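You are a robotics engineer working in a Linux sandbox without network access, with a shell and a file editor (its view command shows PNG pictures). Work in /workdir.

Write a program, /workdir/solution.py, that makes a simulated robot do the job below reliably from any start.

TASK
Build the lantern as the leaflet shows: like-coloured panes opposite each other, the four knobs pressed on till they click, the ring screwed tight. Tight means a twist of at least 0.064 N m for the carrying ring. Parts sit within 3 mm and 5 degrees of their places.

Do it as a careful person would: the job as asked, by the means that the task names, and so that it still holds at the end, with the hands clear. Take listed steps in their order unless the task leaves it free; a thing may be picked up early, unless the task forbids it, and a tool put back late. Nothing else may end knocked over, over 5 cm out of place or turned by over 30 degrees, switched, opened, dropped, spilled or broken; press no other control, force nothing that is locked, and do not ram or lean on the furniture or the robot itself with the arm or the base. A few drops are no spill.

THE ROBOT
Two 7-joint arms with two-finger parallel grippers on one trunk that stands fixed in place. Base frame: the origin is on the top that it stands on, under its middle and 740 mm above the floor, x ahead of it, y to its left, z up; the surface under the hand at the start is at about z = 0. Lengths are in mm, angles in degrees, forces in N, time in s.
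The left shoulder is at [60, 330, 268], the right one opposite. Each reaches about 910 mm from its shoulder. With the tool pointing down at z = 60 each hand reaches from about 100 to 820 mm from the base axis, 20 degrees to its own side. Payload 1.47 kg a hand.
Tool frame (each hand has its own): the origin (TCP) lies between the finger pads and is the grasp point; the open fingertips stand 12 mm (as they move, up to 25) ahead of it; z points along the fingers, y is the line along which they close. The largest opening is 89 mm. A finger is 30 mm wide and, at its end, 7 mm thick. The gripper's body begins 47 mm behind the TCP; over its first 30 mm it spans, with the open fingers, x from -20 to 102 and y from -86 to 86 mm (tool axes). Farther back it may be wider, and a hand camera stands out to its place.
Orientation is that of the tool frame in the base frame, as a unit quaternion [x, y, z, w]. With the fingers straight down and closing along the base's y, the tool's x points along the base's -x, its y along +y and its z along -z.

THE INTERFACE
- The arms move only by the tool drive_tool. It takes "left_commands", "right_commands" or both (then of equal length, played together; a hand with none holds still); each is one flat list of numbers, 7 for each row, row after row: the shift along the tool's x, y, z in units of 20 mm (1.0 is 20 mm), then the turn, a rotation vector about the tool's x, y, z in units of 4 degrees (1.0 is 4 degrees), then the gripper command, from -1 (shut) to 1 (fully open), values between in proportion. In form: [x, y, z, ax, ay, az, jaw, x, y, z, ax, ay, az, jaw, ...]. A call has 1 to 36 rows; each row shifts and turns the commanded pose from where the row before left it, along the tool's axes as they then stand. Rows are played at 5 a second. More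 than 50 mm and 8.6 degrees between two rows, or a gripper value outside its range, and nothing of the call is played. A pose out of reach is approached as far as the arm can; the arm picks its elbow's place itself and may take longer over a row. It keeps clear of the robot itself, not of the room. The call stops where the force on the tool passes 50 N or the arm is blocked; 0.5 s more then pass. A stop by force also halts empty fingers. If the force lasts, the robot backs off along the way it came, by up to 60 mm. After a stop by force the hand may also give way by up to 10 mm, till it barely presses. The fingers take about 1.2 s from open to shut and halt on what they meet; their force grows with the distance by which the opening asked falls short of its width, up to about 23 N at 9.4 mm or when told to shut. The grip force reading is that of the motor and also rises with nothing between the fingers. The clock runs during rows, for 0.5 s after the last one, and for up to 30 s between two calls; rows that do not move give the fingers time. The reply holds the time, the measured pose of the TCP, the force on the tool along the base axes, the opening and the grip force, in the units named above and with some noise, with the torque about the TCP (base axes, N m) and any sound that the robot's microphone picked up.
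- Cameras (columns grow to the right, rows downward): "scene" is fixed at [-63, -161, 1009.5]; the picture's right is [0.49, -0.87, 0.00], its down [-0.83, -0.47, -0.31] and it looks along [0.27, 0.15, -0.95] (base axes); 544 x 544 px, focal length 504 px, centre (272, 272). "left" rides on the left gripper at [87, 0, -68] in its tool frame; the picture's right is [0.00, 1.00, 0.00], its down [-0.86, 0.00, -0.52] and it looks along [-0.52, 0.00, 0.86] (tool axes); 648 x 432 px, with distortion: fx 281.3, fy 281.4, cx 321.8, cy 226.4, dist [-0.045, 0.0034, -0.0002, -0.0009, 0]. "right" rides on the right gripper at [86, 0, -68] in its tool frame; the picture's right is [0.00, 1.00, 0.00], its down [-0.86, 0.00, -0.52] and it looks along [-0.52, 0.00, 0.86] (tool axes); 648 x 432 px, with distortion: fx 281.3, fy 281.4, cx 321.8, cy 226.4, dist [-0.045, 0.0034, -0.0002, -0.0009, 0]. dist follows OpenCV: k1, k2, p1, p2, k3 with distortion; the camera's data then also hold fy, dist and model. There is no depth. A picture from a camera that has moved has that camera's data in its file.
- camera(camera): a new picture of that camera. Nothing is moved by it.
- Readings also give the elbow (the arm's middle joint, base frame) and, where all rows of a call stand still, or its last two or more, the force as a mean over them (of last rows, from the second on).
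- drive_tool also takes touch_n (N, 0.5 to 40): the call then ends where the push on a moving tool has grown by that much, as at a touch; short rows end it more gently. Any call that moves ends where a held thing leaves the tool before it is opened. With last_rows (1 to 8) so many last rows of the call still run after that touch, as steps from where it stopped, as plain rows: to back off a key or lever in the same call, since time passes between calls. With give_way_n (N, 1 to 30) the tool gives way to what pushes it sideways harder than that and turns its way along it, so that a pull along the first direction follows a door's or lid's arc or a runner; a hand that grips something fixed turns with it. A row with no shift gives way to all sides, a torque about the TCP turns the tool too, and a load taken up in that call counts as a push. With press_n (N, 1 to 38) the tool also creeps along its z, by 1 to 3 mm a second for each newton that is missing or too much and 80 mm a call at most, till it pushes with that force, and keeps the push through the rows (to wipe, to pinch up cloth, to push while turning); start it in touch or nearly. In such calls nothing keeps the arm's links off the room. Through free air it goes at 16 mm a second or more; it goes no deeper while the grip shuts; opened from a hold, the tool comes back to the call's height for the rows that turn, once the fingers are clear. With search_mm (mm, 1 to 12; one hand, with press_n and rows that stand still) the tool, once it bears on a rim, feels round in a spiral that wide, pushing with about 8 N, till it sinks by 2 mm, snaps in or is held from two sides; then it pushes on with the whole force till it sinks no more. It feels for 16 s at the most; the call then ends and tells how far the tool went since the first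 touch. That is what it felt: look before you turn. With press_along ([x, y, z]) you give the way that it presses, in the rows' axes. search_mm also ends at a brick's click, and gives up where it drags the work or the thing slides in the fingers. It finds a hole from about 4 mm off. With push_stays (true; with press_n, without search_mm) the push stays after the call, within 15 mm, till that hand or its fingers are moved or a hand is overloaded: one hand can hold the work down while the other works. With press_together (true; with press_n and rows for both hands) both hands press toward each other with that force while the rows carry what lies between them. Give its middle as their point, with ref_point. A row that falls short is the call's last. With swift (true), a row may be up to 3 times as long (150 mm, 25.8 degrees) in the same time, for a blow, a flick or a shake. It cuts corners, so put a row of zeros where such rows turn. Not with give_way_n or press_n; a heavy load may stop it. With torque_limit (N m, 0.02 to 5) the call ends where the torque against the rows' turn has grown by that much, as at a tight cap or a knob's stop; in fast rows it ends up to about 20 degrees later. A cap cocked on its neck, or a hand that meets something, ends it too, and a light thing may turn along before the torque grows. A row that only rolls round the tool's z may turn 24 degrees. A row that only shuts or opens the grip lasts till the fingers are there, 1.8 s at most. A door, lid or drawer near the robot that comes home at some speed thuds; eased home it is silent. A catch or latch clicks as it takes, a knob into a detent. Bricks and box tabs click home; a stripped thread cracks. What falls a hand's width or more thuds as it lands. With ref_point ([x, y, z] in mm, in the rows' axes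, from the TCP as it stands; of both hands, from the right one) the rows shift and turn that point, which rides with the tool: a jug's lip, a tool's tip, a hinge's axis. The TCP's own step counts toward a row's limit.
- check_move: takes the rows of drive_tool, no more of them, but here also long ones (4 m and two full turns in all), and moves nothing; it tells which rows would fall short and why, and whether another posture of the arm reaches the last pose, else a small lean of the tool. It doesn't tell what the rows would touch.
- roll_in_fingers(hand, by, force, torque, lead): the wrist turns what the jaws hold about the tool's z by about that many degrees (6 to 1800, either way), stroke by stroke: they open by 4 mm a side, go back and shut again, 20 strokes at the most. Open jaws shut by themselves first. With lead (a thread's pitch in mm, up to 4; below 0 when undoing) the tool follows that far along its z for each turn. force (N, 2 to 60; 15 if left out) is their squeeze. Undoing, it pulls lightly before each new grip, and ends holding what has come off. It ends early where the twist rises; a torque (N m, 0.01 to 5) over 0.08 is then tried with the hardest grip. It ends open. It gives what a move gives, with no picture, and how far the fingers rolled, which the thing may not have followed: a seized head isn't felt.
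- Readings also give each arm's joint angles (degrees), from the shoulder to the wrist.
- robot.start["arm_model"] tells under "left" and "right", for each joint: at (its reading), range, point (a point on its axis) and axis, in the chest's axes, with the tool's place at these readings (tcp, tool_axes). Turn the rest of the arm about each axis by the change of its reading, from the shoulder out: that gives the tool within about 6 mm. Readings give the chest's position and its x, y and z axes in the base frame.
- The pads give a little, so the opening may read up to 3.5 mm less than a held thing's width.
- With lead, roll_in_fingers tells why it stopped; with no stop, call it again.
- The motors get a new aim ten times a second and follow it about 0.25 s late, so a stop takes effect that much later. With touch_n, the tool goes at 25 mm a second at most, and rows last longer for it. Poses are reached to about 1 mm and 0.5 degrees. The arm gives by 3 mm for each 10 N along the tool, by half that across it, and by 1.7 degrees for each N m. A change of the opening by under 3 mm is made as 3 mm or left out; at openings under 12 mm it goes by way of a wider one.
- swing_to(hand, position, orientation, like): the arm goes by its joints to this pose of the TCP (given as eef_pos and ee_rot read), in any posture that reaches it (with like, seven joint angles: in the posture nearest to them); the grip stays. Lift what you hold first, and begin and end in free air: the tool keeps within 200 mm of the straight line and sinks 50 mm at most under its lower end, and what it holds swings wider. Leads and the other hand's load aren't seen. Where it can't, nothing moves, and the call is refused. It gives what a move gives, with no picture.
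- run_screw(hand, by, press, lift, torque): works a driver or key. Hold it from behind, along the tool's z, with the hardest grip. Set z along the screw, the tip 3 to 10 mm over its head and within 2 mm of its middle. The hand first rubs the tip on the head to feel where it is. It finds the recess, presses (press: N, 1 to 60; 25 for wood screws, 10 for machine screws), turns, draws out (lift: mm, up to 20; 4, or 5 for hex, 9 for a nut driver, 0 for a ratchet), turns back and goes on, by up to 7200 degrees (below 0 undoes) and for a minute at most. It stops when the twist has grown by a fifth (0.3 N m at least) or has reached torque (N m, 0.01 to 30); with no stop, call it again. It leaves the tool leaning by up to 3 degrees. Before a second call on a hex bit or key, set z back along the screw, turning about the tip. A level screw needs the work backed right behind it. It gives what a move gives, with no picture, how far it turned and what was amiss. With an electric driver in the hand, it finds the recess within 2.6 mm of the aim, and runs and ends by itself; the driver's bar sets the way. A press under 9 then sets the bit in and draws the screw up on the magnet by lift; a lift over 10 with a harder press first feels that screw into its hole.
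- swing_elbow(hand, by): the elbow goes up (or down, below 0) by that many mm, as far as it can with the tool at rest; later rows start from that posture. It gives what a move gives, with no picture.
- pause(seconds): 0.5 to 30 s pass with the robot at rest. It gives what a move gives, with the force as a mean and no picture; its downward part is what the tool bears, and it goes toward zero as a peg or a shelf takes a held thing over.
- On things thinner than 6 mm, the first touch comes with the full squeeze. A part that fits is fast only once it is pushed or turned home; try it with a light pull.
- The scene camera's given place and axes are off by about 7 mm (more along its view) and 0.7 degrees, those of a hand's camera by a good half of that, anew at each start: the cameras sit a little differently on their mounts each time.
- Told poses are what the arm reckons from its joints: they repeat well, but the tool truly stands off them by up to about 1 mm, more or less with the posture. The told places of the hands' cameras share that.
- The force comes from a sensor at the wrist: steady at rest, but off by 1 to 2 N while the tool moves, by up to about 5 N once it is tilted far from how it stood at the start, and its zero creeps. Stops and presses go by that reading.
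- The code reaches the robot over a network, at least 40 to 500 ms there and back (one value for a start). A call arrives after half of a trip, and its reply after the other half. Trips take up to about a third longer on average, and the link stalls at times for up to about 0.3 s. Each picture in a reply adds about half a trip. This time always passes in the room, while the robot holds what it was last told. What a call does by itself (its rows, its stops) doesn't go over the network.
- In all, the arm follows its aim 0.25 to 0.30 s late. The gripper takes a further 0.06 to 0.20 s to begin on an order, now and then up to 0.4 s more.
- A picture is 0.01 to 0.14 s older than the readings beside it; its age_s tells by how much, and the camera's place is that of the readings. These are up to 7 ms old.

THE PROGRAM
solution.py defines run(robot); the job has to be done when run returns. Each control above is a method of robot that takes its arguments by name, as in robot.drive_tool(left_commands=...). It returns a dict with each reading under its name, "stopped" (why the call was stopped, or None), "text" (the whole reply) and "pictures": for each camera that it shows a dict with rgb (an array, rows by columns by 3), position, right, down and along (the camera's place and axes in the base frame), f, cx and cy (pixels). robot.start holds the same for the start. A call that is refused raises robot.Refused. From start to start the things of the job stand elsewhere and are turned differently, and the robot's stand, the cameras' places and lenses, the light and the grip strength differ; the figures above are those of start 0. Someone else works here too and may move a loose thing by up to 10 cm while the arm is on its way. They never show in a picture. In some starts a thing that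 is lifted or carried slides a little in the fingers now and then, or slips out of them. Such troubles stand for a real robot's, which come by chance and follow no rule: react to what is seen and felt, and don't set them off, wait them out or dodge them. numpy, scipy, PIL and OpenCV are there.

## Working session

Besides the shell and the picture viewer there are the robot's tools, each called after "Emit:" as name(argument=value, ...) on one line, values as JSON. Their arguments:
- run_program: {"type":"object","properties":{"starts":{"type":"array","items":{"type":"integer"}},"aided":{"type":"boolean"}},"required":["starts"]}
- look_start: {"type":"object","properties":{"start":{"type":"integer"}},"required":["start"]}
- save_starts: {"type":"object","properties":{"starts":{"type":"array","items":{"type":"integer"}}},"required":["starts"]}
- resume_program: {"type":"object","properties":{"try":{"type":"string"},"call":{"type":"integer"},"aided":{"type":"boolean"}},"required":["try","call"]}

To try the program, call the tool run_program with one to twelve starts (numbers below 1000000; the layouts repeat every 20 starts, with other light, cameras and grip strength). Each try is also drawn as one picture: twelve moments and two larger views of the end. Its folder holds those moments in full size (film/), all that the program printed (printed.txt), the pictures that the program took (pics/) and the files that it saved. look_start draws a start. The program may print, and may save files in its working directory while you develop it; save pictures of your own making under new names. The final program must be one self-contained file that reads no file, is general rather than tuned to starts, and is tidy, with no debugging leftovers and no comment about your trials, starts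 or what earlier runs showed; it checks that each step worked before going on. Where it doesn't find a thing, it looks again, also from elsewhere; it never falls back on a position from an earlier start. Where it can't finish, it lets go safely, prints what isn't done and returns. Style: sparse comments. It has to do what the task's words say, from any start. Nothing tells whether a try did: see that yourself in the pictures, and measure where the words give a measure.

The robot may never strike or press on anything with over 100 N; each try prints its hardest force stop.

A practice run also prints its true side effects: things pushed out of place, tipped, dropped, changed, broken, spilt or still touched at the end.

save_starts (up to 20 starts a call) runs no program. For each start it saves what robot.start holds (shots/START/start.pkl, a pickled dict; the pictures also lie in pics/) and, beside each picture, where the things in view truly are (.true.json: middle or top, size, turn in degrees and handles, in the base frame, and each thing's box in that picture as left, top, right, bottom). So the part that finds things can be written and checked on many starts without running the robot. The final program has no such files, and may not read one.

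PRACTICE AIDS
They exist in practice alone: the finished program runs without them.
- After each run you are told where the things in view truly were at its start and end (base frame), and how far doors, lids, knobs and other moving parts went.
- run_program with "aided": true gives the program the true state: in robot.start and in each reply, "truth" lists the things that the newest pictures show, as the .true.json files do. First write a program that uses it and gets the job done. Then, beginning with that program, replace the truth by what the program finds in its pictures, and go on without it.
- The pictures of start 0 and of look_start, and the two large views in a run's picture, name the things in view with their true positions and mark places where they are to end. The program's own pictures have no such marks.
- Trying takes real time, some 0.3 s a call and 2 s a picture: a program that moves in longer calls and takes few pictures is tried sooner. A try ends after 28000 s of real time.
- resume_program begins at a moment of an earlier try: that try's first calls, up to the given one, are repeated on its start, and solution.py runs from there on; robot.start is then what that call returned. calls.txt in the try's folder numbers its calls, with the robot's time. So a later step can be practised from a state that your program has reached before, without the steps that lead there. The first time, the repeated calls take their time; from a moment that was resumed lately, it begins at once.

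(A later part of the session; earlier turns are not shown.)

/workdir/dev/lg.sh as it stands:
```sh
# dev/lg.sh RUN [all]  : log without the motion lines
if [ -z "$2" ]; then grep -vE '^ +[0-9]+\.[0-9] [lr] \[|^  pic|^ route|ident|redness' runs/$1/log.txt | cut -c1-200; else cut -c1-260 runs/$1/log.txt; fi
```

```bash
cd /workdir; bash dev/lg.sh 025_start155 | grep -n -m1 "no longer" ; grep -n "no longer" runs/025_start155/log.txt | head -3; n=$(grep -n -m1 "no longer" runs/025_start155/log.txt | cut -d: -f1); sed -n "$((n-22)),$((n+45))p" runs/025_start155/log.txt | cut -c1-170
```

```text
184:FAILED the knob is no longer where it was
773:FAILED the knob is no longer where it was
826:FAILED the knob is no longer where it was
843:FAILED the knob is no longer where it was
  890.0 r [239.4 -85.4 196.1] e [ 0.6 -0.5  0.2] F [1.  0.  0.3] Tz 0.18 op 28.8 
  891.0 r [239.6 -85.4 206.8] e [ 0.6 -0.4 -0.5] F [1.1 0.3 0.2] Tz 0.19 op 28.8 
  pic 078_done_knob
  fitted knob at [239.1 -66.  163. ] tilt 0 dir 0 TRUE d [0.1 1.  0. ] tilt 0 yaw -101.0
STEP click knob @847
 route right cost 3.3 (238.9 -77.3 191.8 | yaw 90.5 tilt 93.7 dir 89) [-11.  -1.  12. 169. -90. -86.  12.]
  892.7 r [238.4 -77.1 207.9] e [-0.5  0.2  0.1] F [1.3 0.1 0.3] Tz 0.22 op 28.8 
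  894.1 r [238.5 -77.1 207.9] e [-0.4  0.2  0.1] F [1.3 0.2 0.4] Tz 0.22 op 0.0 
  894.9 r [238.5 -77.1 207.9] e [-0.4  0.2  0.1] F [1.3 0.1 0.5] Tz 0.22 op 0.0 
  897.5 r [238.5 -77.3 192. ] e [-0.4  0.   8.2] F [1.5 0.2 2.1] Tz 0.24 op 0.0 {'touch_n': 4} stopped in row 10 (right hand): touch
  tip at 0.2
  899.8 r [238.4 -77.7 190.1] e [-0.1 -0.4 -1.9] F [ 2.   0.9 24.6] Tz 0.18 op 0.0 {'press_n': 25} heard: snap
  901.4 r [238.8 -77.8 193.2] e [ 0.3 -0.3 -7. ] F [ 0.9  0.3 -0.2] Tz 0.18 op 0.0 
  902.5 r [239.3 -77.1 208. ] e [0.4 0.2 0.2] F [0.9 0.3 0.4] Tz 0.17 op 0.0 
STEP fetch knob @847
 route right cost 11.0 (211.7 -353.3 162.2 | yaw 180.0 tilt 149.0 dir 180) [-42. -44.  28. 142.   7. 107. 155.]
  907.5 r [239.  -77.1 301. ] e [ 0.1  0.2 -0.6] F [0.9 0.  0.4] Tz 0.17 op 0.0 
  913.3 r [ 211.8 -353.3  267.9] e [ 0.1  0.  -0.3] F [0.6 0.2 0.7] Tz 0.07 op 0.0 {'swing': [-42.0, -44.0, 28.0, 142.0, 7.0, 107.0, 155.0]}
  915.5 r [ 211.9 -353.3  267.6] e [ 0.2  0.  -0.6] F [0.7 0.3 0.7] Tz 0.09 op 88.4 
  917.1 r [ 212.2 -353.4  161.7] e [ 0.5 -0.1 -0.5] F [1.1 0.2 1. ] Tz 0.07 op 88.4 
  pic 079_view
  ident knob [ 173.8 -353.1    8. ]  tilt 87.0 dir -165) lean False 228/229 fill 0.95 con 1.30
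FAILED the knob is no longer where it was
STEP search knob @847
 route right cost 8.2 (200.2 -326.5 277.2 | yaw -135.0 tilt 149.0 dir -135) [ 13. -45.   7. 144.  -9. 108. 151.]
  922.2 r [ 212.  -352.9  268.5] e [0.3 0.4 0.3] F [1.  0.5 0.2] Tz 0.11 op 88.4 
  924.1 r [ 200.2 -326.7  286.7] e [-0.  -0.2 -0.5] F [1.2 0.2 0.4] Tz 0.0 op 88.4 {'swing': [13.0, -45.0, 7.0, 144.0, -9.0, 108.0, 151.0]}
  925.3 r [ 200.4 -326.4  276.2] e [ 0.2  0.1 -1. ] F [0.7 0.3 0.4] Tz 0.04 op 88.4 
  pic 080_view
  ident knob [ 175.2 -352.9    8. ]  tilt 87.0 dir -162) lean False 225/226 fill 0.97 con 1.30
  ident ring [ 179.1 -352.5   24.1] 51.1 tilt 0.0 dir 0) lean False 163/163 fill 0.64 con 0.92
 route right cost 3.1 (190.0 -49.1 287.2 | yaw 90.0 tilt 149.0 dir 90) [ 54. -58.   0. 158.  22.  55. -45.]
  928.3 r [ 200.4 -326.7  287.5] e [ 0.2 -0.2  0.3] F [0.8 0.2 0.2] Tz 0.03 op 88.4 
  933.1 r [190.  -48.4 296.8] e [ 0.   0.7 -0.4] F [ 1.1  0.  -0.1] Tz 0.09 op 88.4 {'swing': [54.0, -58.0, 0.0, 158.0, 22.0, 55.0, -45.0]}
  934.2 r [190.4 -49.7 286.6] e [ 0.4 -0.6 -0.6] F [1.  0.4 0. ] Tz 0.1 op 88.4 
  pic 081_sweep
 route right cost 1.1 (350.0 -389.1 287.2 | yaw 90.0 tilt 149.0 dir 90) [ -32.  -25.   -1.  132.   25.   91. -126.]
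  935.5 r [190.6 -49.1 297.6] e [0.6 0.  0.4] F [0.9 0.4 0.6] Tz 0.07 op 88.4 
  938.1 r [ 350.8 -389.4  296.7] e [ 0.8 -0.3 -0.5] F [0.5 0.4 0.5] Tz 0.05 op 88.4 {'swing': [-32.0, -25.0, -1.0, 132.0, 25.0, 91.0, -126.0]}
  939.3 r [ 350.4 -389.4  286.9] e [ 0.4 -0.3 -0.3] F [0.8 0.2 0.6] Tz 0.08 op 88.4 
  pic 082_sweep
 route right cost 0.8 (350.0 -219.1 287.2 | yaw 90.0 tilt 149.0 dir 90) [  0. -37.  -1. 143.  31.  77. -99.]
  941.7 r [ 349.6 -218.6  287.1] e [-0.4  0.5 -0.1] F [1.  0.7 0.2] Tz 0.09 op 88.4 
  pic 083_sweep
 route right cost 0.9 (350.0 -49.1 287.2 | yaw 90.0 tilt 149.0 dir 90) [ 34. -28.  -2. 140.  31.  55. -73.]
  944.2 r [348.9 -48.8 287.1] e [-1.1  0.3 -0.1] F [0.8 0.1 0.4] Tz 0.08 op 88.4 
  pic 084_sweep
 route left cost 3.8 (190.0 49.1 287.2 | yaw -90.0 tilt 149.0 dir -90) [ 54. -58.   0. 158.  22.  55. -45.]
  945.4 r [350.5 -50.1 297.6] e [ 0.5 -1.   0.4] F [0.6 0.2 0. ] Tz 0.05 op 88.4 
  947.5 r [ 250.4 -540.4  400.1] e [ 0.4 -0.4  0.1] F [0.6 0.4 0.2] Tz 0.01 op 88.4 {'swing': [-17.0, -38.0, -19.0, 120.0, -11.0, 97.0, -153.0]}
  950.5 l [190.3  48.8 296.9] e [ 0.3 -0.3 -0.3] F [-1.  -0.2  1. ] Tz 0.08 op 88.8 {'swing': [54.0, -58.0, 0.0, 158.0, 22.0, 55.0, -45.0]}
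  951.7 l [190.   49.1 286.9] e [ 0.  -0.  -0.3] F [-1.4 -0.1  1. ] Tz 0.08 op 88.8 
  pic 085_sweep
 route left cost 1.1 (350.0 389.1 287.2 | yaw -90.0 tilt 149.0 dir -90) [ -32.  -25.   -1.  132.   25.   91. -126.]
  952.9 l [189.7  49.3 297.8] e [-0.3  0.2  0.6] F [-1.  -0.1  1.1] Tz 0.08 op 88.8 
  955.5 l [350.  389.3 297.4] e [0.  0.2 0.2] F [-0.8  0.   1.3] Tz 0.06 op 88.8 {'swing': [-32.0, -25.0, -1.0, 132.0, 25.0, 91.0, -126.0]}
  956.6 l [350.3 389.2 287.5] e [0.3 0.1 0.3] F [-0.7 -0.4  1.3] Tz 0.06 op 88.8 
  pic 086_sweep
 route left cost 0.8 (350.0 219.1 287.2 | yaw -90.0 tilt 149.0 dir -90) [  0. -37.  -1. 143.  31.  77. -99.]
  959.0 l [349.2 218.8 287.4] e [-0.8 -0.3  0.2] F [-0.5 -0.2  1.1] Tz 0.03 op 88.8 
  pic 087_sweep
 route left cost 0.9 (350.0 49.1 287.2 | yaw -90.0 tilt 149.0 dir -90) [ 34. -28.  -2. 140.  31.  55. -73.]
  961.5 l [351.   49.5 287.5] e [1.  0.4 0.3] F [-0.5 -0.3  1. ] Tz 0.03 op 88.8 
  pic 088_sweep
  ident knob [ 174.7 -353.3   22.5] tilt 134.0 dir -173) lean False 152/158 fill 0.85 con 0.97
  ident ring [ 168.2 -354.1   24.1] 79.8 tilt 0.0 dir 0) lean False 44/46 fill 0.15 con 0.63
  loose knob at [ 174.7 -353.3   22.5] tilt 134 dir -173 TRUE d [ 1.7 -1.3  2.5] tilt 87 yaw -60.0
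STEP fetch knob @962
```

```bash
cd /workdir; cat src/p4*
```

```text
# ---------------------------------------------------------------- loose parts and their outlines

def lathe(profile):
    return [np.vstack([circle(r0, z0), circle(r1, z1)]) for (z0, r0), (z1, r1) in zip(profile, profile[1:])]


def brick(x, y, low, high):
    return grid((-x, x), (-y, y), (low, high))


def hoop(radius, tube, height):
    ball = np.vstack([circle(tube, 0, 8), circle(tube, 0, 8)[:, [0, 2, 1]], circle(tube, 0, 8)[:, [2, 0, 1]]])
    knots = circle(radius, 0, 12)[:, [0, 2, 1]] + (0, 0, height)
    return [np.vstack([a + ball, b + ball]) for a, b in zip(knots, np.roll(knots, 1, 0))]


class Kind:
    """A sort of part.

    pieces: convex pieces of its outline; solids: (half x, half y, low, high, round) for keeping clear;
    lying: the tilt of its axis and the height of its middle where it lies flat;
    period: the turn about its axis after which it looks the same.
    """

    def __init__(self, name, material, pieces, solids, lying, period):
        self.name, self.material, self.solids, self.lying, self.period = name, material, solids, lying, period
        self.symmetric = period < 90
        self.points = np.vstack(pieces)
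        self.cuts = np.cumsum([0] + [len(piece) for piece in pieces])
        self.half = np.ptp(self.points, axis=0) / 2
        self.middle = np.array([0, 0, self.half[2]])
        self.cloud = np.vstack([self.points] + [grid(span(-x, x, 14), span(-y, y, 14), span(low, high, 14))
                                                for x, y, low, high, rounded in solids if not rounded and x > 6])

    def pose(self, middle, direction, slope, roll=90):
        return flat(*middle, direction) @ turn(y=slope) @ turn(z=roll) @ shift(*-self.middle)


KNOB = Kind('knob', 'brass', lathe([(0, 7), (3, 7), (5.5, 5.6), (9, 8), (17, 8), (22, 4.2), (26, 0.8)]),
            [(8, 8, 0, 20, True), (5, 5, 20, 26, True)], (87, 8), 20)
RING = Kind('ring', 'brass', lathe([(0, 9.5), (8, 9.3), (13, 7), (16, 4)]) + hoop(15, 3.1, 30),
            [(9.5, 9.5, 0, 16, True), (18, 3, 21, 39, False), (13, 3, 15, 48, False)], (99, 6.3), 180)
BURNER = Kind('burner', 'copper',
              lathe([(32, 2), (30, 21), (20, 20.3), (14.5, 17.8), (11, 14), (8.5, 11), (5, 15), (0, 14.7)]),
              [(16, 16, 0, 12, True), (21, 21, 12, 32, True)], (76, 18.5), 20)
POST = Kind('post', 'brass', [brick(5, 5, 0, 16), brick(7, 7, 16, 111)] + lathe([(111, 3), (124, 1.5)]),
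            [(5, 5, 0, 16, False), (7, 7, 16, 111, False), (3, 3, 111, 124, True)], (90, 7), 90)
PANE = Kind('pane', 'brass', [brick(39, 1.5, 0, 93)], [(39, 1.5, 0, 93, False)], (90, 1.5), 180)
ROOF = Kind('roof', 'brass', [brick(56, 56, 0, 3)] + lathe([(3, 34), (18, 32), (38, 11), (54, 12), (65, 2.5)]),
            [(56, 56, 0, 3, False), (34, 34, 3, 26, True), (25, 25, 26, 37, True), (12, 12, 37, 54, True),
             (2.5, 2.5, 54, 65, True)], (0, 32.5), 90)
PLINTH = Kind('plinth', 'brass', [brick(64, 64, 0, 24), brick(56, 56, 24, 38)] + lathe([(38, 21), (43, 21)]),
              [(64, 64, 0, 24, False), (56, 56, 24, 38, False), (21, 21, 38, 43, True)], (0, 21.5), 90)
LANTERN = Kind('lantern', 'brass', [brick(64, 64, 0, 197)],
               [(64, 64, 0, 24, False), (56, 56, 24, 162, False), (25, 25, 162, 197, True)], (0, 98), 90)
SMALL = (KNOB, RING, BURNER)
LONG = (POST, PANE)


class Part:
    """state is one of racked, loose, held, offered, fitted and lost."""

    def __init__(self, kind, pose, score=0.0, state='loose'):
        self.kind, self.pose, self.score, self.state = kind, pose, score, state
        self.home = pose
        self.leaning = self.inspected = self.handy = self.sought = self.red = False

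    def lose(self, near):
        self.pose, self.state = near, 'lost'
        self.leaning = self.inspected = self.handy = self.sought = False

    def locate(self, pose):
        self.pose, self.state, self.inspected = pose, 'loose', True
        if self.kind in LONG and tilt(pose) < 9 and length(self.middle[:2] - self.home[:2, 3]) < 5 and self.middle[2] < 86 - 18 * (self.kind is PANE):
            self.pose, self.state = self.home, 'racked'

    @property
    def upright(self):
        return tilt(self.pose) < (40 if self.kind is BURNER else 12)

    @property
    def middle(self):
        return moved(self.pose, self.kind.middle)

    def boxes(self):
        return [Box(self.pose, (-x, x), (-y, y), (low, high), x * rounded) for x, y, low, high, rounded in self.kind.solids]


class Patch:
    """An enlarged cut of a material map, on which outlines are drawn and scored."""
    ZOOM = 3

    def __init__(self, view, kind, middle, values, room=16):
        self.view, self.kind = view, kind
        scale = view.focal[0] / max(30, (middle - view.origin) @ view.axes[:, 2])
        self.area = (self.ZOOM * scale) ** -2
        size = int(min(200, (length(kind.half) + room) * scale))
        self.corner = np.round(view.project(middle)) - size
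        warp = np.c_[np.eye(2) / self.ZOOM, self.corner]
        self.values = cv2.warpAffine(values, warp, (2 * size * self.ZOOM,) * 2,
                                     flags=cv2.INTER_LINEAR | cv2.WARP_INVERSE_MAP)

    def outline(self, pose):
        pixels = (self.view.project(moved(pose, self.kind.points)) - self.corner) * self.ZOOM
        pixels = (pixels.clip(-2000, 2000) * 16).astype(np.int32)
        mask = np.zeros(self.values.shape, np.uint8)
        # A standing burner's wall mirrors the ground: only its top counts.
        cuts = self.kind.cuts[:2] if self.kind is BURNER and pose[2, 2] > 0.95 else self.kind.cuts
        for first, last in zip(cuts, cuts[1:]):
            cv2.fillConvexPoly(mask, cv2.convexHull(pixels[first:last]), 1, cv2.LINE_8, 4)
        return mask

    def score(self, pose):
        mask = self.outline(pose)
        return cv2.mean(self.values, mask)[0] * cv2.countNonZero(mask) * self.area

    def slide(self, pose):
        """The pose shifted, on its level, to where its outline fits best."""
        mask = self.outline(pose)
        x, y, width, height = cv2.boundingRect(mask)
        if not width:
            return pose, 0.0
        match = cv2.matchTemplate(self.values[::2, ::2].copy(),
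                                  mask[y:y + height:2, x:x + width:2].astype(np.float32), cv2.TM_CCORR)
        _, best, _, at = cv2.minMaxLoc(match)
        middle = moved(pose, self.kind.middle)
        pixel = self.view.project(middle) + (2 * np.array(at) - (x, y)) / self.ZOOM
        return shift(*(self.view.on_level(pixel, middle[2])[0] - middle)) @ pose, 4 * best * self.area

    def fill(self, pose):
        """How wholly the outline is filled with the material where it can be seen, up to 1."""
        mask = self.outline(pose)
        return cv2.mean(self.values, mask)[0] / max(0.35, cv2.mean(np.abs(self.values), mask)[0])

    def contrast(self, pose):
        """How much more of the material lies inside the outline than around it, from 0 to 2."""
        mask = self.outline(pose)
        width = 2 * int(3 / np.sqrt(self.area)) + 1
        around = cv2.dilate(mask, np.ones((width, width), np.uint8)) - mask
        return cv2.mean(self.values, mask)[0] - cv2.mean(self.values, around)[0]


def fit_outline(patches, posed, count, stiffness=0.0):
    """The pose posed(step) whose outline fits best; a unit step should move it by about a millimetre."""
    def misfit(step):
        return np.sum(stiffness * step ** 2) - np.mean([patch.score(posed(step)) for patch in patches])

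    best = np.zeros(count)
    for size in (2.0, 0.8):
        simplex = best + np.vstack([np.zeros(count), np.eye(count) * size])
        found = minimize(misfit, best, method='Nelder-Mead',
                         options={'initial_simplex': simplex, 'xatol': size / 10, 'fatol': 1, 'maxfev': 40 * count})
        best = found.x
    return Part(patches[0].kind, posed(best), -found.fun)


def refine(patches, pose, free):
    """Fits the outline: on its level only, or free in all directions."""
    kind = patches[0].kind
    middle = moved(pose, kind.middle)
    swing = np.degrees(1 / kind.half[2])
    level_axis = turn(z=heading(pose[:3, 2]))[:3, 1]

    def posed(step):
        x, y, yaw, z, lean, roll = np.r_[step, np.zeros(6 - len(step))]
        about = flat(x, y, z, yaw * swing) @ turn(*level_axis * lean * swing)
        return shift(*middle) @ about @ shift(*-middle) @ pose @ turn(z=6 * roll)

    return fit_outline(patches, posed, (5 if kind.symmetric else 6) if free else 3)


def hunt(fields, kind, places):
    """The pose at which a post or a pane best explains each picture's maps of brass and glass, by a random search."""
    rng = np.random.default_rng(len(places))
    if kind is POST:
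        sketch = grid([0], [0], span(-58, 58, 5))
    else:
        sketch = np.vstack([upright(rectangle((-35, 35), (-43.5, 43.5), 0, 12), 0)[:, :3], grid(span(-26, 26, 13), [0], span(-35, 35, 12))])
    layers = ((kind is PANE) & (np.abs(sketch) < (30, 1, 40)).all(1)).astype(int)

    def values(points, blur):
        return [view.sample(cv2.GaussianBlur(field, (0, 0), blur), view.project(points)) for view, field in fields.items()]

    def scores(middles, turns, blur):
        points, total = sketch @ turns.transpose(0, 2, 1) + middles[:, None], 0
        for view, seen in zip(fields, values(points, blur)):
            rays = np.einsum('ni,nij->nj', middles - view.origin, turns)
            area = (length(rays[:, :2]) if kind is POST else np.abs(rays[:, 1])) / length(rays)
            total = total + (0.3 + 0.7 * area) * seen[:, np.arange(len(layers)), layers].mean(1)
        return total - 0.1 * (kind.half[1] - 2 - points[..., 2].min(1)).clip(0)

    density = np.sum(values(places[:len(places) // 100 * 100].reshape(-1, 100, 3), 3), 0)[..., layers[-1]].ravel() ** 6.0 + 1e-9
    middles = places[rng.choice(len(density), 20000, p=density.astype(float) / density.sum(dtype=float))]
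    turns = Rotation.random(len(middles), rng).as_matrix()
    best = np.argsort(-scores(middles, turns, 4))
    for size, count in zip(np.geomspace(9, 1.2, 18), np.geomspace(200, 12, 18).astype(int)):
        tries = 3000 // count
        parents, sizes = np.repeat(best[:count], tries), np.tile(np.linspace(0, 1.3 * size, tries), count)
        steps = rng.normal(size=(len(parents), 6)) * sizes[:, None] * ((0.6, 0.6, 2, 1, 1, 0) if kind is POST else 1)
        middles = middles[parents] + np.einsum('nij,nj->ni', turns[parents], steps[:, :3])
        turns = turns[parents] @ Rotation.from_rotvec(steps[:, 3:], degrees=True).as_matrix()
        score = scores(middles, turns, max(3 if kind is POST else 1.5, 0.45 * size)).reshape(count, tries)
        best = (np.arange(count) * tries + score.argmax(1))[np.argsort(-score.max(1))]
    pose = shift(*middles[best[0]])
    pose[:3, :3] = turns[best[0]]
    return pose @ shift(*-kind.middle)


def facing_edges(view, kind, pose, boxes):
    """The edges of a post or a pane that a picture shows."""
    eye = moved(inverse(pose), view.origin) - kind.middle
    edges = [placed(turn(z=yaw), POST_FACE if kind is POST else PANE_FACE) for yaw in range(0, 360, kind.period)
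             if eye @ turn(z=yaw)[:3, 1] > 0.25 * length(eye)]
    edges = np.vstack([np.zeros((0, 6))] + edges + [POST_TOP_EDGES] * int(kind is POST and eye[2] > 0.7 * length(eye)))
    return edges[view.shows(moved(pose, edges[:, :3]), boxes)]


def fit_faces(views, kind, pose, boxes, spread):
    """Fits a post or a pane to the pictures, turning it about its middle; also gives the share of edges matched."""
    edges = {view: facing_edges(view, kind, pose, boxes) for view in views}
    views = [view for view in views if len(edges[view]) > 30]
    if not views:
        return pose, 0.0

    def posed(step):
        return nudged(pose @ shift(*kind.middle), step) @ shift(*-kind.middle)

    step, matched = fit_edges(views, lambda step, view: placed(posed(step), edges[view]), np.zeros(6), spread, (4, 3, 2, 2))
    return posed(step), matched


def seek_standing(views, near, boxes):
    """As fit_faces, for a post that may stand upright near a pose: on the tray, the rack or the plinth, or in a hole."""
    start = flat(*near[:2, 3], 24, heading(near[:3, 0]))
    offsets = grid(span(-20, 20, 1), span(-20, 20, 1), np.array([12, 16, 32, 50]) - 24)
    edges = {view: placed(start, facing_edges(view, POST, start, boxes)) for view in views}
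    score = sum(edge_strength(view, edges[view], offsets, 1, 25) for view in views if len(edges[view]))
    start = shift(*offsets[np.argmax(score)]) @ start
    fits = [fit_faces(views, POST, start @ turn(z=roll), boxes, [2, 2, 1, 0.3, 0.3, 8]) for roll in range(0, 90, 15)]
    return max(fits, key=lambda fit: fit[1])


def fit_long(views, kind, pose, boxes):
    """As fit_faces, from a rough pose in which a post may be rolled or the wrong way round."""
    starts, steep = [pose], kind is POST and abs(pose[2, 2]) > 0.7
    if kind is POST:
        ways = product((0, 180), [0], (-3, 3))
        if steep:
            ways = product(np.array([0, -6, 6]) + 180 * (pose[2, 2] < 0), (0, -6, 6), (-5, 3))
        ends = [pose @ shift(z=62 + slide) @ turn(x=x) @ turn(y=y) @ shift(z=-62) for x, y, slide in ways]
        starts = [end @ turn(z=roll) for end in ends for roll in range(0, 90, 18)]
    fits = [fit_faces(views, kind, start, boxes, [3, 3, 4, 3, 3, 8]) for start in starts]
    return max(fits + [seek_standing(views, pose, boxes)] if steep else fits, key=lambda fit: fit[1])


def fit_crosswise(view, kind, held):
    """As fit_faces, for a post or a pane that may have shifted and swung between the fingers."""
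    closing = np.abs(held[1, :3])
    starts = [view.tool @ shift(x, 0, z + 20) @ turn(y=swing) @ shift(z=-20) @ held for x, z, swing in grid((0, -4, 4), (0, -3, 3), (0, -6, 6))]
    fits = [fit_faces([view], kind, start, (), np.r_[4 - 3.7 * closing, 0.3 + 4 * closing]) for start in starts]
    return max(fits, key=lambda fit: fit[1])


def guesses(patch, place, level, leaning):
    """Poses of a part near a place, the best fitting first: lying or standing, or else leaning on something."""
    kind = patch.kind
    slope, height = kind.lying
    if not leaning:
        rests = [(slope, 0, height, 360), (0, 0, kind.half[2], kind.period)] + [(134, 0, 10.5, 360)] * (kind is KNOB)
    elif kind.symmetric:
        rests = [(slope + lean, 0, height + 2, 360) for lean in (22, -22)]
    else:
        rests = [(slope + lean, roll, height + 7, 360) for lean, roll in ((20, -30), (20, 30), (10, -55), (10, 55), (-20, 0))]
    poses = [kind.pose((*place[:2], level + height), direction, slope, 90 + roll)
             for slope, roll, height, most in rests for direction in range(0, most, 20)]
    return sorted((Part(kind, *patch.slide(pose)) for pose in poses), key=lambda part: -part.score)
```

```bash
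cd /workdir; for s in 140 143; do echo == $s; grep -n "no longer" runs/025_start$s/log.txt | head -3;  grep -E "^STEP|FAILED|ident|sight|TRUE|pic" runs/025_start$s/log.txt | tail -n 60 | head -n 32 | cut -c1-150; done
```

```text
== 140
720:FAILED the knob is no longer where it was
750:FAILED the knob is no longer where it was
777:FAILED the knob is no longer where it was
STEP search knob @1466
  pic 097_view
  ident knob [ 142.7 -276.3   10.5]  tilt 134.0 dir 108) lean False 202/205 fill 0.92 con 1.33
  ident ring [ 125.4 -279.6   18.3]  tilt 99.0 dir -178) lean False 189/189 fill 0.68 con 0.38
  loose knob at [ 142.7 -276.3   10.5] tilt 134 dir 108 TRUE d [-0.3 -0.3  2.5] tilt 87 yaw -167.0
STEP fetch knob @1476
  pic 098_view
  ident knob [ 143.  -276.7   10.5]  tilt 134.0 dir 108) lean False 228/232 fill 0.92 con 1.34
  loose knob at [ 143.  -276.7   10.5] tilt 134 dir 108 TRUE d [-0.  -0.7  2.5] tilt 87 yaw -167.0
  pic 099_grab_knob
  sight knob (149.1 -291.5 19.5 | yaw -136.6 tilt 134.0 dir 133) fill 0.14 con 0.30
FAILED the knob is no longer where it was
STEP search knob @1554
  pic 100_view
  ident knob [ 143.  -276.6   10.5]  tilt 134.0 dir 107) lean False 200/204 fill 0.89 con 1.39
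  ident ring [ 125.3 -279.6   18.3]  tilt 99.0 dir -179) lean False 175/178 fill 0.63 con 0.37
  loose knob at [ 143.  -276.6   10.5] tilt 134 dir 107 TRUE d [-0.  -0.6  2.5] tilt 87 yaw -167.0
STEP fetch knob @1569
  pic 101_view
  ident knob [ 143.3 -276.9   10.5]  tilt 134.0 dir 104) lean False 237/240 fill 0.92 con 1.46
  loose knob at [ 143.3 -276.9   10.5] tilt 134 dir 104 TRUE d [ 0.3 -0.9  2.5] tilt 87 yaw -167.0
  pic 102_grab_knob
  sight knob (151.2 -276.0 19.5 | yaw -75.1 tilt 134.0 dir -165) fill 0.53 con 0.52
FAILED the knob is no longer where it was
STEP search knob @1717
  pic 103_view
  ident knob [ 143.1 -276.8   10.5]  tilt 134.0 dir 108) lean False 201/204 fill 0.90 con 1.38
  ident ring [ 125.3 -279.9   18.3]  tilt 99.0 dir -178) lean False 176/178 fill 0.64 con 0.36
  loose knob at [ 143.1 -276.8   10.5] tilt 134 dir 108 TRUE d [ 0.1 -0.8  2.5] tilt 87 yaw -167.0
STEP fetch knob @1732
  pic 104_view
  ident knob [ 143.8 -276.3   10.5]  tilt 134.0 dir 103) lean False 215/221 fill 0.87 con 1.40
== 143
1050:FAILED the ring is no longer where it was
1073:FAILED the ring is no longer where it was
1096:FAILED the ring is no longer where it was
  ident ring [433.5 115.3  18.3] 4 tilt 99.0 dir -16) lean False 623/628 fill 0.93 con 1.41
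  ident knob [415.9 119.9  20. ] 6 tilt 87.0 dir 172) lean False 327/339 fill 0.89 con 1.04
  ident ring [433.5 115.4  18.3] 3 tilt 99.0 dir -16) lean False 689/693 fill 0.93 con 1.41
  loose ring at [433.5 115.4  18.3] tilt 99 dir -16 TRUE d [-0.5  0.4  0.3] tilt 100 yaw 75.0
STEP fetch ring @1789
  pic 150_view
  ident ring [436.2 116.8   6.3] 3 tilt 99.0 dir -17) lean False 611/635 fill 0.99 con 1.53
FAILED the ring is no longer where it was
STEP search ring @1806
  pic 151_view
  pic 152_view
  pic 153_view
  ident knob [421.6 120.5  20. ] .5 tilt 87.0 dir 19) lean False 297/306 fill 0.89 con 1.09
  ident ring [433.5 115.3  18.3] 2 tilt 99.0 dir -16) lean False 631/639 fill 0.94 con 1.40
  ident knob [421.6 120.3  20. ] .4 tilt 87.0 dir 17) lean False 328/337 fill 0.89 con 1.09
  ident ring [433.5 115.4  18.3] 4 tilt 99.0 dir -16) lean False 697/705 fill 0.94 con 1.41
  loose ring at [433.5 115.4  18.3] tilt 99 dir -16 TRUE d [-0.5  0.4  0.3] tilt 100 yaw 75.0
STEP fetch ring @1819
  pic 154_view
  ident ring [436.3 116.9   6.3] 6 tilt 99.0 dir -16) lean False 609/632 fill 0.99 con 1.54
FAILED the ring is no longer where it was
STEP search ring @1836
  pic 155_view
  pic 156_view
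  pic 157_view
  ident knob [421.2 120.3  20. ] .7 tilt 87.0 dir 19) lean False 301/307 fill 0.90 con 1.09
  ident ring [433.5 115.4  18.3] 4 tilt 99.0 dir -16) lean False 633/639 fill 0.94 con 1.41
  ident knob [421.2 120.2  20. ] .6 tilt 87.0 dir 18) lean False 333/339 fill 0.90 con 1.10
  ident ring [433.6 115.4  18.3] 5 tilt 99.0 dir -16) lean False 699/705 fill 0.94 con 1.41
  loose ring at [433.6 115.4  18.3] tilt 99 dir -16 TRUE d [-0.4  0.4  0.3] tilt 100 yaw 75.0
STEP fetch ring @1849
  pic 158_view
```

```bash
cd /workdir; cat src/p6*
```

```text
# ---------------------------------------------------------------- grasps

Grasp = namedtuple('Grasp', 'tool held width opening cost dig', defaults=[0])

# A standing part: how far down its axis the fingertips go, its width there and the opening to come with.
UPRIGHT = {PLINTH: (38.8, 41, 54), BURNER: (16, 42, 56), POST: (75, 14, 32), PANE: (56, 3, 22), ROOF: (42, 24, 44),
           KNOB: (7.5, 16, 28), RING: (23, 6, 26)}
# A lying part: the place on its axis to hold it by, its offset in the fingers and how far they reach past it.
# The first hold leaves the part's foot free, so that it can be fitted.
LYING = {BURNER: [(25, 0, 9)], KNOB: [(13, -7, 5.8)], RING: [(30, 0, 4.2), (6, 10, 5.5)]}


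def upright_grasps(part):
    tip, width, opening = UPRIGHT[part.kind]
    grasps = []
    for lean in (0, 14, -14) if part.kind is ROOF else (0,):
        held = turn(x=180) @ shift(z=-fingertip(width)) @ turn(y=lean) @ shift(z=-tip)
        if part.kind is PLINTH:
            # The jaws seat best on the boss midway between the multiples of 30 degrees.
            ways = [(part.pose, held @ turn(z=yaw)) for yaw in range(15, 360, 30)]
        else:
            ways = [(part.pose @ turn(z=yaw), held) for yaw in range(0, 360, part.kind.period)]
        grasps += [Grasp(pose @ inverse(held), held, width, opening, abs(lean) / 3) for pose, held in ways]
    return grasps


def grasp_from_above(part, place, offset, depth, skew, lean, cant, slack, cost):
    frame = flat(*moved(part.pose, (0, 0, place)), heading(part.pose[:3, 2]) + 180 + skew)
    frame = frame @ turn(y=lean) @ turn(x=cant) @ DOWN @ shift(-offset)
    x, y, z = moved(inverse(frame) @ part.pose, part.kind.points).T
    y = y[(np.abs(x) < 16) & (z < depth + 3)]
    width = np.ptp(y)
    tool = frame @ shift(0, y.min() + width / 2, depth - fingertip(width))
    return Grasp(tool, inverse(tool) @ part.pose, width, width + slack, cost)


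def fitting_grasps(part):
    """Grasps in which the part can go straight to its seat, the best first."""
    if part.upright or part.kind not in SMALL:
        yield from upright_grasps(part)
    elif part.kind is BURNER:
        for cost, (lean, cant) in enumerate(product((-30, -15, -42, 0), (0, -12, 12))):
            yield grasp_from_above(part, *LYING[BURNER][0], 0, lean, cant, 14, cost)
    elif not part.leaning and abs(tilt(part.pose) - part.kind.lying[0]) < 10:
        for slack in (11, 6):
            yield grasp_from_above(part, *LYING[part.kind][0], 0, 0, 0, slack, 11 - slack)


@lru_cache(None)
def variations():
    """Ways of coming at a part, each with its cost, the plainest first."""
    skews = {0: 0, 22: 3.5, 45: 10, 68: 12, 90: 9, 112: 12, 135: 10, 158: 3.5}
    ways = product(skews, (0, 180), (0, 14, -14, 28, -28, 42, -42), (0, 14, -14), (0, 7, -7, 11, -11), (0, 2, 3.5), (11, 6))
    return sorted((skews[skew] + abs(lean) / 7 + abs(cant) / 4 + offset ** 2 / 40 + less * 1.5 + (11 - slack) * 0.6,
                   skew - half_turn, lean, cant, offset, less, slack) for skew, half_turn, lean, cant, offset, less, slack in ways)


def grasps_clash(a, b):
    """Whether two hands would be in each other's way."""
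    boxes = gripper_boxes(a.tool, a.width) + gripper_boxes(a.tool, a.opening)
    return any(room_along([b.tool], cloud_of(opening), boxes) < 3 for opening in (b.width, b.opening))


@lru_cache(None)
def crosswise_grasps(kind):
    """Grasps on a post or a pane that stands at the origin; those that leave its top free cost less."""
    model = Part(kind, np.eye(4))
    if kind is POST:
        width, openings, roll, places, depths = 14, (30, 21), 0, (50, 38, 62, 26, 75, 90), (5.5, 2)
    else:
        width, openings, roll, places, depths = 78, (89, 84), 90, (46, 32, 60), (9, 4.5, 0.3)
    ways = [(shift(z=35) @ turn(z=180) @ shift(z=-fingertip(UPRIGHT[kind][1])), *UPRIGHT[kind][1:], 2, 0)]
    for place, depth, opening, angle in product(places, depths, openings, range(-150, 151, 15)):
        sine, cosine = np.abs(np.sin(np.radians(angle))), np.abs(np.cos(np.radians(angle)))
        if sine > 0.45 and (kind is POST or cosine < 0.01 + (depth > 1) * depth / 8):
            tool = flat(0, 0, place, roll) @ turn(y=angle) @ DOWN @ shift(z=(depth - 15.5 * cosine) / sine - fingertip(width))
            cost = abs(place - places[0]) / 8 + (depths[0] - depth) * 0.8 + (openings[0] - opening) * 0.7 + 4 * cosine + (angle > 0)
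            ways.append((tool, width, opening, cost, 2.7 * (depth < 1)))
    grasps = [Grasp(tool, inverse(tool), *rest) for tool, *rest in ways if room_along([tool], cloud_of(rest[1]), model.boxes()) > 2]
    return [grasp._replace(cost=grasp.cost + 20 * all(grasps_clash(grasp, other) for other in upright_grasps(model))) for grasp in grasps]


def long_grasps(part):
    """Grasps on a fallen post or pane from above, the best first; a post rolls square as the fingers shut on it."""
    grasps = []
    for roll, grasp in product(range(0, 360, 15 if part.kind is POST else 180), crosswise_grasps(part.kind)):
        tool = part.pose @ turn(z=roll) @ grasp.tool
        if tilt(tool) > 125:
            grasps.append(grasp._replace(tool=tool, cost=grasp.cost + (180 - tilt(tool) + abs((roll + 45) % 90 - 45)) / 8))
    return sorted(grasps, key=lambda grasp: grasp.cost)


def any_grasps(part):
    """Grasps that will do for laying the part down elsewhere or for handing it over, the best first."""
    if part.kind in LONG:
        yield from long_grasps(part)
        return
    if part.upright:
        yield from upright_grasps(part)
    for cost, skew, lean, cant, offset, less, slack in variations():
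        for place, shifted, depth in LYING[part.kind]:
            by_socket = part.kind is RING and shifted
            aside = offset / 3 + shifted * np.cos(np.radians(skew)) if by_socket else offset
            grasp = grasp_from_above(part, place, aside, depth - less, skew, lean, cant, slack, cost)
            if grasp.width < 26 if by_socket else not (part.kind is RING and part.leaning and abs(skew) != 90):
                yield grasp


# ---------------------------------------------------------------- routes

Route = namedtuple('Route', 'hand top near goal joints cost grasp', defaults=[None])


def cloud_of(opening, kind=None, held=None):
    """The gripper's points in the tool frame, with those of its load."""
    points, room = gripper_cloud(round(opening))
    if kind is None:
        return points, room
    return np.vstack([points, moved(held, kind.cloud)]), np.r_[room, np.zeros(len(kind.cloud))]


def room_along(poses, cloud, boxes, least=-np.inf):
    room = 40
    for pose in poses:
        room = clearance(moved(pose, cloud[0]), cloud[1], boxes, room)
        if room < least:
            break
    return room


def follow(scene, hand, joints, poses):
    """The posture in which the arm ends when it follows the poses from a posture, or None."""
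    path = [joints]
    for pose in poses:
        reached = hand.arm.solve(pose, path[-1], 12)
        if not len(reached) or np.abs(reached[0] - path[-1]).max() > 40:
            return None
        path.append(reached[0])
    return path[-1] if scene.arm_room(hand, path[1:]) >= 0 else None


def plan_route(scene, hand, goal, opening, back, load=(), without=(), kind=None, least=0.8):
    """The way down from flying height to a pose by way of a pose near it, or None.

    load is (kind, pose in the tool frame); it is kept clear from the near pose up. kind is what the fingers come
    around: a small part may be, and a long one must be, approached along the tool's axis.
    """
    boxes = scene.obstacles(without, hand)
    bare, loaded = cloud_of(opening), cloud_of(opening, *load)
    room = room_along([goal], bare, boxes)
    postures = hand.postures(goal) if room >= least else []
    axis = -goal[:3, 2]
    inward = UP + 0.5 * turn(z=heading(np.array([340, 0]) - goal[:2, 3]))[:3, 0]
    ways = [(UP, UP)] + [(axis, UP), (axis, axis)] * bool(kind in SMALL and 0.5 < axis[2] < 0.99) + [(UP, inward)]
    if kind in LONG:
        ways = ways * bool(axis[2] > 0.99) + list(product([axis + aside * goal[:3, 0] for aside in (0, 0.3, -0.3)], (UP, inward)))
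    for first, second in ways if postures else ():
        near = shift(*first * back) @ goal
        rise = max(10, scene.height() + 40 - moved(near, loaded[0])[:, 2].min())
        top = shift(*second * rise / second[2]) @ near
        if (room_along(along(goal, near, 12), bare, boxes, least) < least
                or room_along(along(near, top, 25), loaded, boxes, 3) < 3 or room_along([top], loaded, boxes) < 12
                or first is not UP and room_along(along(goal, near, 12)[1:], loaded, boxes) < -2 * (kind in LONG)):
            continue
        for posture in postures[:3]:
            joints = follow(scene, hand, posture, through([goal, near, top], 60))
            if joints is not None and not hand.bars(goal, joints):
                cost = hand.arm.strain(posture)[0] + hand.effort(joints) + 2 * max(0, 2 - room)
                return Route(hand, top, near, goal, joints, cost)
    return None


def easiest(routes, batch=6, shunned=()):
    """The routes that exist, sorted by their cost a few at a time; those like a shunned one come last."""
    def fresh(route):
        failures = sum(alike(route.goal, other.goal) for other in shunned)
        if failures:
            stale.append(route._replace(cost=route.cost + 10 * failures))
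        return not failures

    stale, routes = [], filter(fresh, filter(None, routes))
    while some := list(islice(routes, batch)):
        yield from sorted(some, key=lambda route: route.cost)
    yield from sorted(stale, key=lambda route: route.cost)


def pick_routes(scene, hands, part, grasps, least=0.8):
    boxes = scene.obstacles([part])
    back = {POST: 64, PANE: 55, ROOF: 55}.get(part.kind, 50)
    for grasp in grasps:
        if all(room_along([grasp.tool], cloud_of(opening), boxes) >= least for opening in (grasp.width, grasp.opening)):
            for hand in hands:
                load = () if part.kind is PLINTH or part.state == 'offered' else (part.kind, grasp.held)
                route = plan_route(scene, hand, grasp.tool, grasp.opening, back, load, [part], part.kind, least)
                if route:
                    yield route._replace(cost=route.cost + grasp.cost, grasp=grasp)


# How a part goes into its seat: how far above it the two first meet, from how far above the seat is looked at,
# how far short the part may stop, the push that tells a touch, the opening that lets go, and where the seat is
# felt for, across the fingers and along their closing line. A post swings in the fingers with every touch.
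Fit = namedtuple('Fit', 'entry hover slack touch release probes', defaults=[
    [(0, 0)] + [point[:2] for radius, count in ((2.3, 6), (4.4, 10))
                for point in sorted(circle(radius, 0, count), key=lambda point: abs(point[1]))]])
FITS = {BURNER: Fit(6, 40, 3.5, 5, 58), PANE: Fit(94, 128, 5.5, 6, 22),
        POST: Fit(16, 48, 7, 5, 32, [(0, 0), (-1.8, 0), (1.8, 0), (0, 1.8), (0, -1.8)]),
        ROOF: Fit(14, 110, 6, 7, 44), KNOB: Fit(10, 34, 3.5, 5, 28), RING: Fit(10, 34, 3.5, 5, 48)}


def seat_routes(scene, hand, kind, held, seat):
    for yaw in range(0, 360, kind.period if kind in (POST, PANE, ROOF) else 15):
        yield plan_route(scene, hand, seat @ turn(z=yaw) @ inverse(held), FITS[kind].release, FITS[kind].hover, (kind, held))


def press_routes(scene, hands, knob):
    """Routes that bring shut fingers onto a knob's tip: their side if the tool is level already, else their end."""
    tip = moved(knob.pose, UP * 26)
    ways = [(hand, hand.aim, (-15, 0, fingertip(0) - 12)) for hand in hands if hand.aim[2, 0] > 0.98]
    ways += [(hand, turn(z=yaw) @ DOWN, (0, 3.5, fingertip(0))) for yaw in range(0, 360, 45) for hand in hands]
    for hand, tool, contact in ways:
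        goal = shift(*(tip - moved(tool, contact))) @ tool
        route = plan_route(scene, hand, goal, 0, 16, without=[knob])
        yield route and route._replace(grasp=Grasp(goal, inverse(goal) @ knob.pose, 0, 0, 0))


def vantages(scene, hands, place, distance, load=()):
    """Routes to poses from which a camera looks at a place."""
    for farther, lean in ((0, 8), (30, 20), (70, 31), (130, 20), (200, 31)):
        for yaw, hand in product(range(0, 360, 45), hands):
            tool = flat(*place, yaw) @ turn(y=lean) @ DOWN
            tool = tool @ shift(*-moved(CAMERA, (0, 0, distance + farther)))
            eye = moved(tool, CAMERA[:3, 3])
            if not any(box.hides(eye, place + UP * 8 - eye, 0, 0.85) for box in scene.things()):
                route = plan_route(scene, hand, tool, 89, 0, least=10)
                yield route and route._replace(cost=route.cost + farther / 10)


def offer_routes(scene, giver, taker, grasp, site):
    """Routes on which a hand holds its load out, beside the site, for a grasp that is given in the load's frame."""
    kind, own = giver.part.kind, inverse(giver.held)
    level = np.eye(4)
    level[:3, :3] = Rotation.align_vectors((0, -giver.side, 0), own[:3, 2] - grasp.tool[:3, 2])[0].as_matrix()

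    def cost(pose):
        axes, (x, y, z) = pose[:3, :3] @ (own + grasp.tool)[:3, 2], moved(pose, kind.middle)
        return 3 * axes[2] - axes[0] + z / 100 + abs(y) / 200 - min(160, length((x, y) - site[:2, 3])) / 50

    poses = [flat(x, y, z, yaw) @ turn(y=spin) @ level @ shift(*-kind.middle)
             for x, y, z, yaw, spin in product((320, 420), (-140, 0, 140), (230, 310), (0, -25, 25), range(0, 360, 30))]
    for pose in sorted(poses, key=cost)[:150]:
        route = plan_route(scene, giver, pose @ own, giver.opening, 70, (kind, giver.held), kind=kind, least=10)
        joints = route and follow(scene, giver, route.joints, through([route.top, route.near, route.goal], 60))
        if joints is not None:
            there, later = copy(giver), copy(scene)
            there.pose, there.joints, there.part = route.goal, joints, Part(kind, pose, state='offered')
            later.hands, later.parts = [there, taker], scene.parts + [there.part]
            for other in pick_routes(later, [taker], there.part, [grasp._replace(tool=pose @ grasp.tool)], 2):
                yield route._replace(cost=route.cost + other.cost + cost(pose), grasp=grasp)


def rest_routes(scene, later, takers, hand, opening):
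    """Routes that lay a hand's load down where each of the takers could later pick it up for fitting."""
    kind, pose = hand.part.kind, hand.part.pose
    slope, height = (0, kind.half[2]) if hand.part.upright else kind.lying
    places = grid(span(170, 510, 20), span(-420, 420, 20), [25])
    free = np.min([box.distance(places) for box in scene.things() + later.things()], 0)
    costs = np.minimum(free, 110) / -40 + length(places - hand.pose[:3, 3]) / 400 + np.abs(places[:, 1]) / 300
    costs += [1.5 * (scene.level(place) == 0) + 99 * (abs(scene.from_edge(place)) < 32) for place in places]
    points, room = cloud_of(opening, kind, hand.held)
    costs += 99 * (free < 42)
    while costs.min() < 50:
        place = places[np.argmin(costs)]
        costs[length(places - place) < 35] = 99
        for direction in range(0, 360, 45):
            laid = Part(kind, kind.pose((*place[:2], scene.level(place) + height), direction, slope))
            if not all(any(pick_routes(later, [taker], laid, islice(fitting_grasps(laid), 4), 1.1)) for taker in takers):
                continue
            for share in (1, 0.6, 0):
                tool = turn(z=direction) @ turn(y=share * (slope - tilt(pose))) @ turn(z=-heading(pose[:3, 2])) @ pose @ inverse(hand.held)
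                tool[:3, 3] += laid.middle - moved(tool @ hand.held, kind.middle)
                tool = raised(tool, scene.level(place) + 1 - (moved(tool, points)[:, 2] - room).min())
                if moved(tool @ hand.held, kind.points)[:, 2].min() < scene.level(place) + 7:
                    route = plan_route(scene, hand, tool, opening, 45, (kind, hand.held))
                    yield route and route._replace(cost=route.cost + 5 * (1 - share))
```

```bash
cd /workdir; cat src/p7*
```

```text
# ---------------------------------------------------------------- moving the hands

class Crew:
    """Moves the two hands about the scene, one at a time."""

    def __init__(self, robot):
        self.hands = [Hand(robot, 'left'), Hand(robot, 'right')]
        self.scene = Scene(self.hands)
        self.route, self.sweeps = None, 0
        SCENE[0] = self.scene  #D

    def loaded(self):
        return next((hand for hand in self.hands if hand.part), None)

    def other(self, hand):
        return self.hands[hand is self.hands[0]]

    def cloud(self, hand, sag=0):
        """The hand's points, with its load sunk so far in the fingers."""
        load = (hand.part.kind, shift(z=sag * (hand.part.kind in LONG)) @ hand.held) if hand.part else ()
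        return cloud_of(max(0, hand.opening), *load)

    def move(self, hand, pose, **options):
        hand.go(pose, **options)
        if hand.stopped:
            raise Failed(f'the {hand.name} hand was stopped ({hand.stopped})')

    def leave(self, hand):
        """Goes back up the way that the hand came."""
        while hand.way_out:
            self.move(hand, hand.way_out[0], step=40)
            hand.way_out.pop(0)

    def fly(self, hand, pose, joints):
        """Swings to a pose at flying height, by way of higher postures if need be."""
        self.leave(hand)
        boxes, cloud = self.scene.obstacles(hand=hand), self.cloud(hand)
        high = hand.postures(flat(340, 230 * hand.side, 440, 135 * hand.side) @ DOWN)[0]
        lifted = [np.r_[high[:4], wrist[4:]] for wrist in (hand.joints, (hand.joints + joints) / 2, joints)]
        aside = hand.postures(hand.parking)[0]
        ways = [[aside]] + [[np.r_[aside[:6], roll]] for roll in (hand.joints[6], joints[6], 0)]
        if not flipped(hand.joints) and not flipped(joints):
            ways = [lifted[1:2], [high], lifted[::2], [lifted[0], high, lifted[2]]] + ways[:1]
        ends = [hand.joints, joints]
        least = min(10, room_along(hand.arm.forward(ends)[0], cloud, boxes) - 1)
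        least_for_arm = min(0, self.scene.arm_room(hand, ends) - 3)
        for stops in [[]] + ways:
            legs = zip([hand.joints, *stops], [*stops, joints])
            path = np.vstack([np.linspace(a, b, int(np.abs(a - b).max() / 4) + 2) for a, b in legs])
            if (room_along(hand.arm.forward(path)[0], cloud, boxes, least) >= least
                    and self.scene.arm_room(hand, path) >= least_for_arm):
                if all(map(hand.swing, stops)) and hand.swing(joints, pose):
                    return True
                if hand.stopped:
                    raise Failed(f'the {hand.name} hand was stopped ({hand.stopped})')
        log('   no flight', hand.joints, joints)  #D
        return False

    def park(self, hand):
        if not hand.parked:
            hand.parked = any(self.fly(hand, hand.parking, joints) for joints in hand.postures(hand.parking)[:3])
            if not hand.parked:
                away = shift(0, 60 * hand.side, 70) @ hand.aim
                if room_along(along(hand.aim, away, 15), self.cloud(hand), self.scene.obstacles(hand=hand)) > 5:
                    hand.way_out = [away]
                raise Failed(f'the {hand.name} hand cannot get out of the way')

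    def cuts_across(self, route):
        """Whether the hand can go straight on to the route's near pose."""
        hand = route.hand
        return (hand.way_out and length(rotation_between(hand.aim, route.near)) < 100 and apart(hand.aim, route.near) < 330
                and all(room_along(along(hand.aim, route.near, 15), self.cloud(hand, sag), self.scene.obstacles(hand=hand), least)
                        >= least for sag, least in ((0, 6), (27, 0)))
                and follow(self.scene, hand, hand.joints, along(hand.aim, route.near, 60) + [route.goal]) is not None
                and hand.can_go(route.near, route.goal, route.near, route.top))

    def approach(self, routes):
        """Takes a hand to the near pose of the first of the routes that works."""
        for route in islice(routes, 12):
            hand, self.route = route.hand, route
            log(' route', hand.name, 'cost %.1f' % route.cost, ps(route.goal), route.joints.round())  #D
            if not self.other(hand).offering:
                self.park(self.other(hand))
            hand.parked = False
            direct = self.cuts_across(route)
            if direct:
                self.move(hand, route.near, step=40, wait=1)
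            elif not (self.fly(hand, route.top, route.joints) and hand.can_go(route.near, route.goal)):
                hand.barred.append(route)
                continue
            hand.way_out = [route.top]
            if hand.part is None:
                hand.open(route.grasp.opening if route.grasp else 89)
            if not direct:
                self.move(hand, route.near, wait=1)
            if apart(hand.pose, route.near) < 4:
                return route
        raise Failed('no hand can get there')

    def views_of(self, place, count, distance=175, hands=None):
        """Pictures of a place from different sides."""
        def sight(eye):
            return (eye - place) / length(eye - place)

        routes = list(islice(filter(None, vantages(self.scene, hands or self.hands, place, distance)), 14))
        views = []
        while len(views) < count and (routes or not views):
            routes.sort(key=lambda route: route.cost + route.hand.effort(route.joints))
            views.append(self.approach(routes).hand.look('view'))
            routes = [route for route in routes if sight(moved(route.goal, CAMERA[:3, 3])) @ sight(views[-1].origin) < 0.9]
        return views

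    def sweep(self):
        """Pictures of the whole table from straight above, from other places than the last times."""
        dx, dy = ((0, 0), (-60, -70), (70, 60), (-60, 60), (70, -70))[self.sweeps % 5]
        self.sweeps += 1
        views = []
        for hand in sorted(self.hands, key=lambda hand: hand.parked):
            for x, y in ((250, 80), (250, 250), (250, 420), (410, 420), (410, 250), (410, 80)):
                tool = flat(x + dx, (y + dy) * hand.side, self.scene.height() + 180, 90 * hand.side) @ turn(y=31) @ DOWN
                route = plan_route(self.scene, hand, tool @ shift(*-CAMERA[:3, 3]), 89, 0, least=5)
                if route:
                    with suppress(Failed):
                        views.append(self.approach([route]).hand.look('sweep'))
        if not views:
            raise Failed('no hand can look over the table')
        return views

    def ease(self, hand, rest):
        """Backs off until the force on the tool is as it was at rest."""
        hand.aim = hand.pose
        for _ in range(4):
            if length(hand.force - rest) > 2:
                hand.go(shift(*(hand.force - rest) * (0.2, 0.2, 0.42)) @ hand.aim, step=3, wait=1)
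                hand.aim = hand.pose

    def press(self, hand, force, rest):
        """Presses straight down for a moment."""
        hand.drive(hand.still(8), press_n=force, press_along=(-UP @ hand.pose[:3, :3]).tolist())
        self.ease(hand, rest)

    def lower(self, hand, goal, fit):
        """Lowers the load into its seat; where it meets a rim, it lifts the load and tries beside it."""
        rest, edge = hand.force, np.inf
        for across, aside in fit.probes:
            seat = shift(*(np.cross(UP, goal[:3, 1]) * across + goal[:3, 1] * aside)) @ goal
            hand.go(raised(seat, fit.entry + 4 if edge == np.inf else edge + 4), step=5, touch_n=fit.touch)
            if not hand.stopped:
                seat = shift(*0.8 * (hand.aim - hand.pose)[:2, 3]) @ seat
                hand.go(raised(seat, fit.entry + 3), wait=1, touch_n=fit.touch)
            if not hand.stopped:
                hand.go(raised(seat, fit.entry - 6), step=1.5, touch_n=fit.touch)
            if not hand.stopped:
                hand.go(raised(seat, -8), step=3.5, touch_n=fit.touch)
            short = hand.pose[2, 3] - goal[2, 3]
            log('  probe %.1f %.1f short by %.1f' % (across, aside, short), hand.force - rest)  #D
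            if 2 < short < fit.entry - 2.5:
                self.press(hand, 11, rest)
                short = hand.pose[2, 3] - goal[2, 3]
                log('  pressed, short by %.1f' % short)  #D
            if -fit.slack - 2 < short < min(fit.slack, edge - fit.entry / 3):
                return
            edge = max(short, min(edge - 1, fit.entry))
            self.move(hand, raised(hand.aim, edge + 4 - short), step=4)
            if not max(-fit.slack, fit.entry - 20) < short < fit.entry + 8:
                break
        raise Failed(f'the {hand.part.kind.name} does not go into its seat')

    def let_go(self, hand, opening, state=None):
        if hand.part and state:
            hand.part.pose, hand.part.state = hand.pose @ hand.held, state
        hand.part = None
        hand.grip(opening)
        self.move(hand, between(hand.aim, hand.way_out[0], min(1, 25 / max(1, apart(hand.aim, hand.way_out[0])))), step=8)
        self.move(hand, hand.way_out[0], wait=1)
        hand.way_out.pop(0)
```

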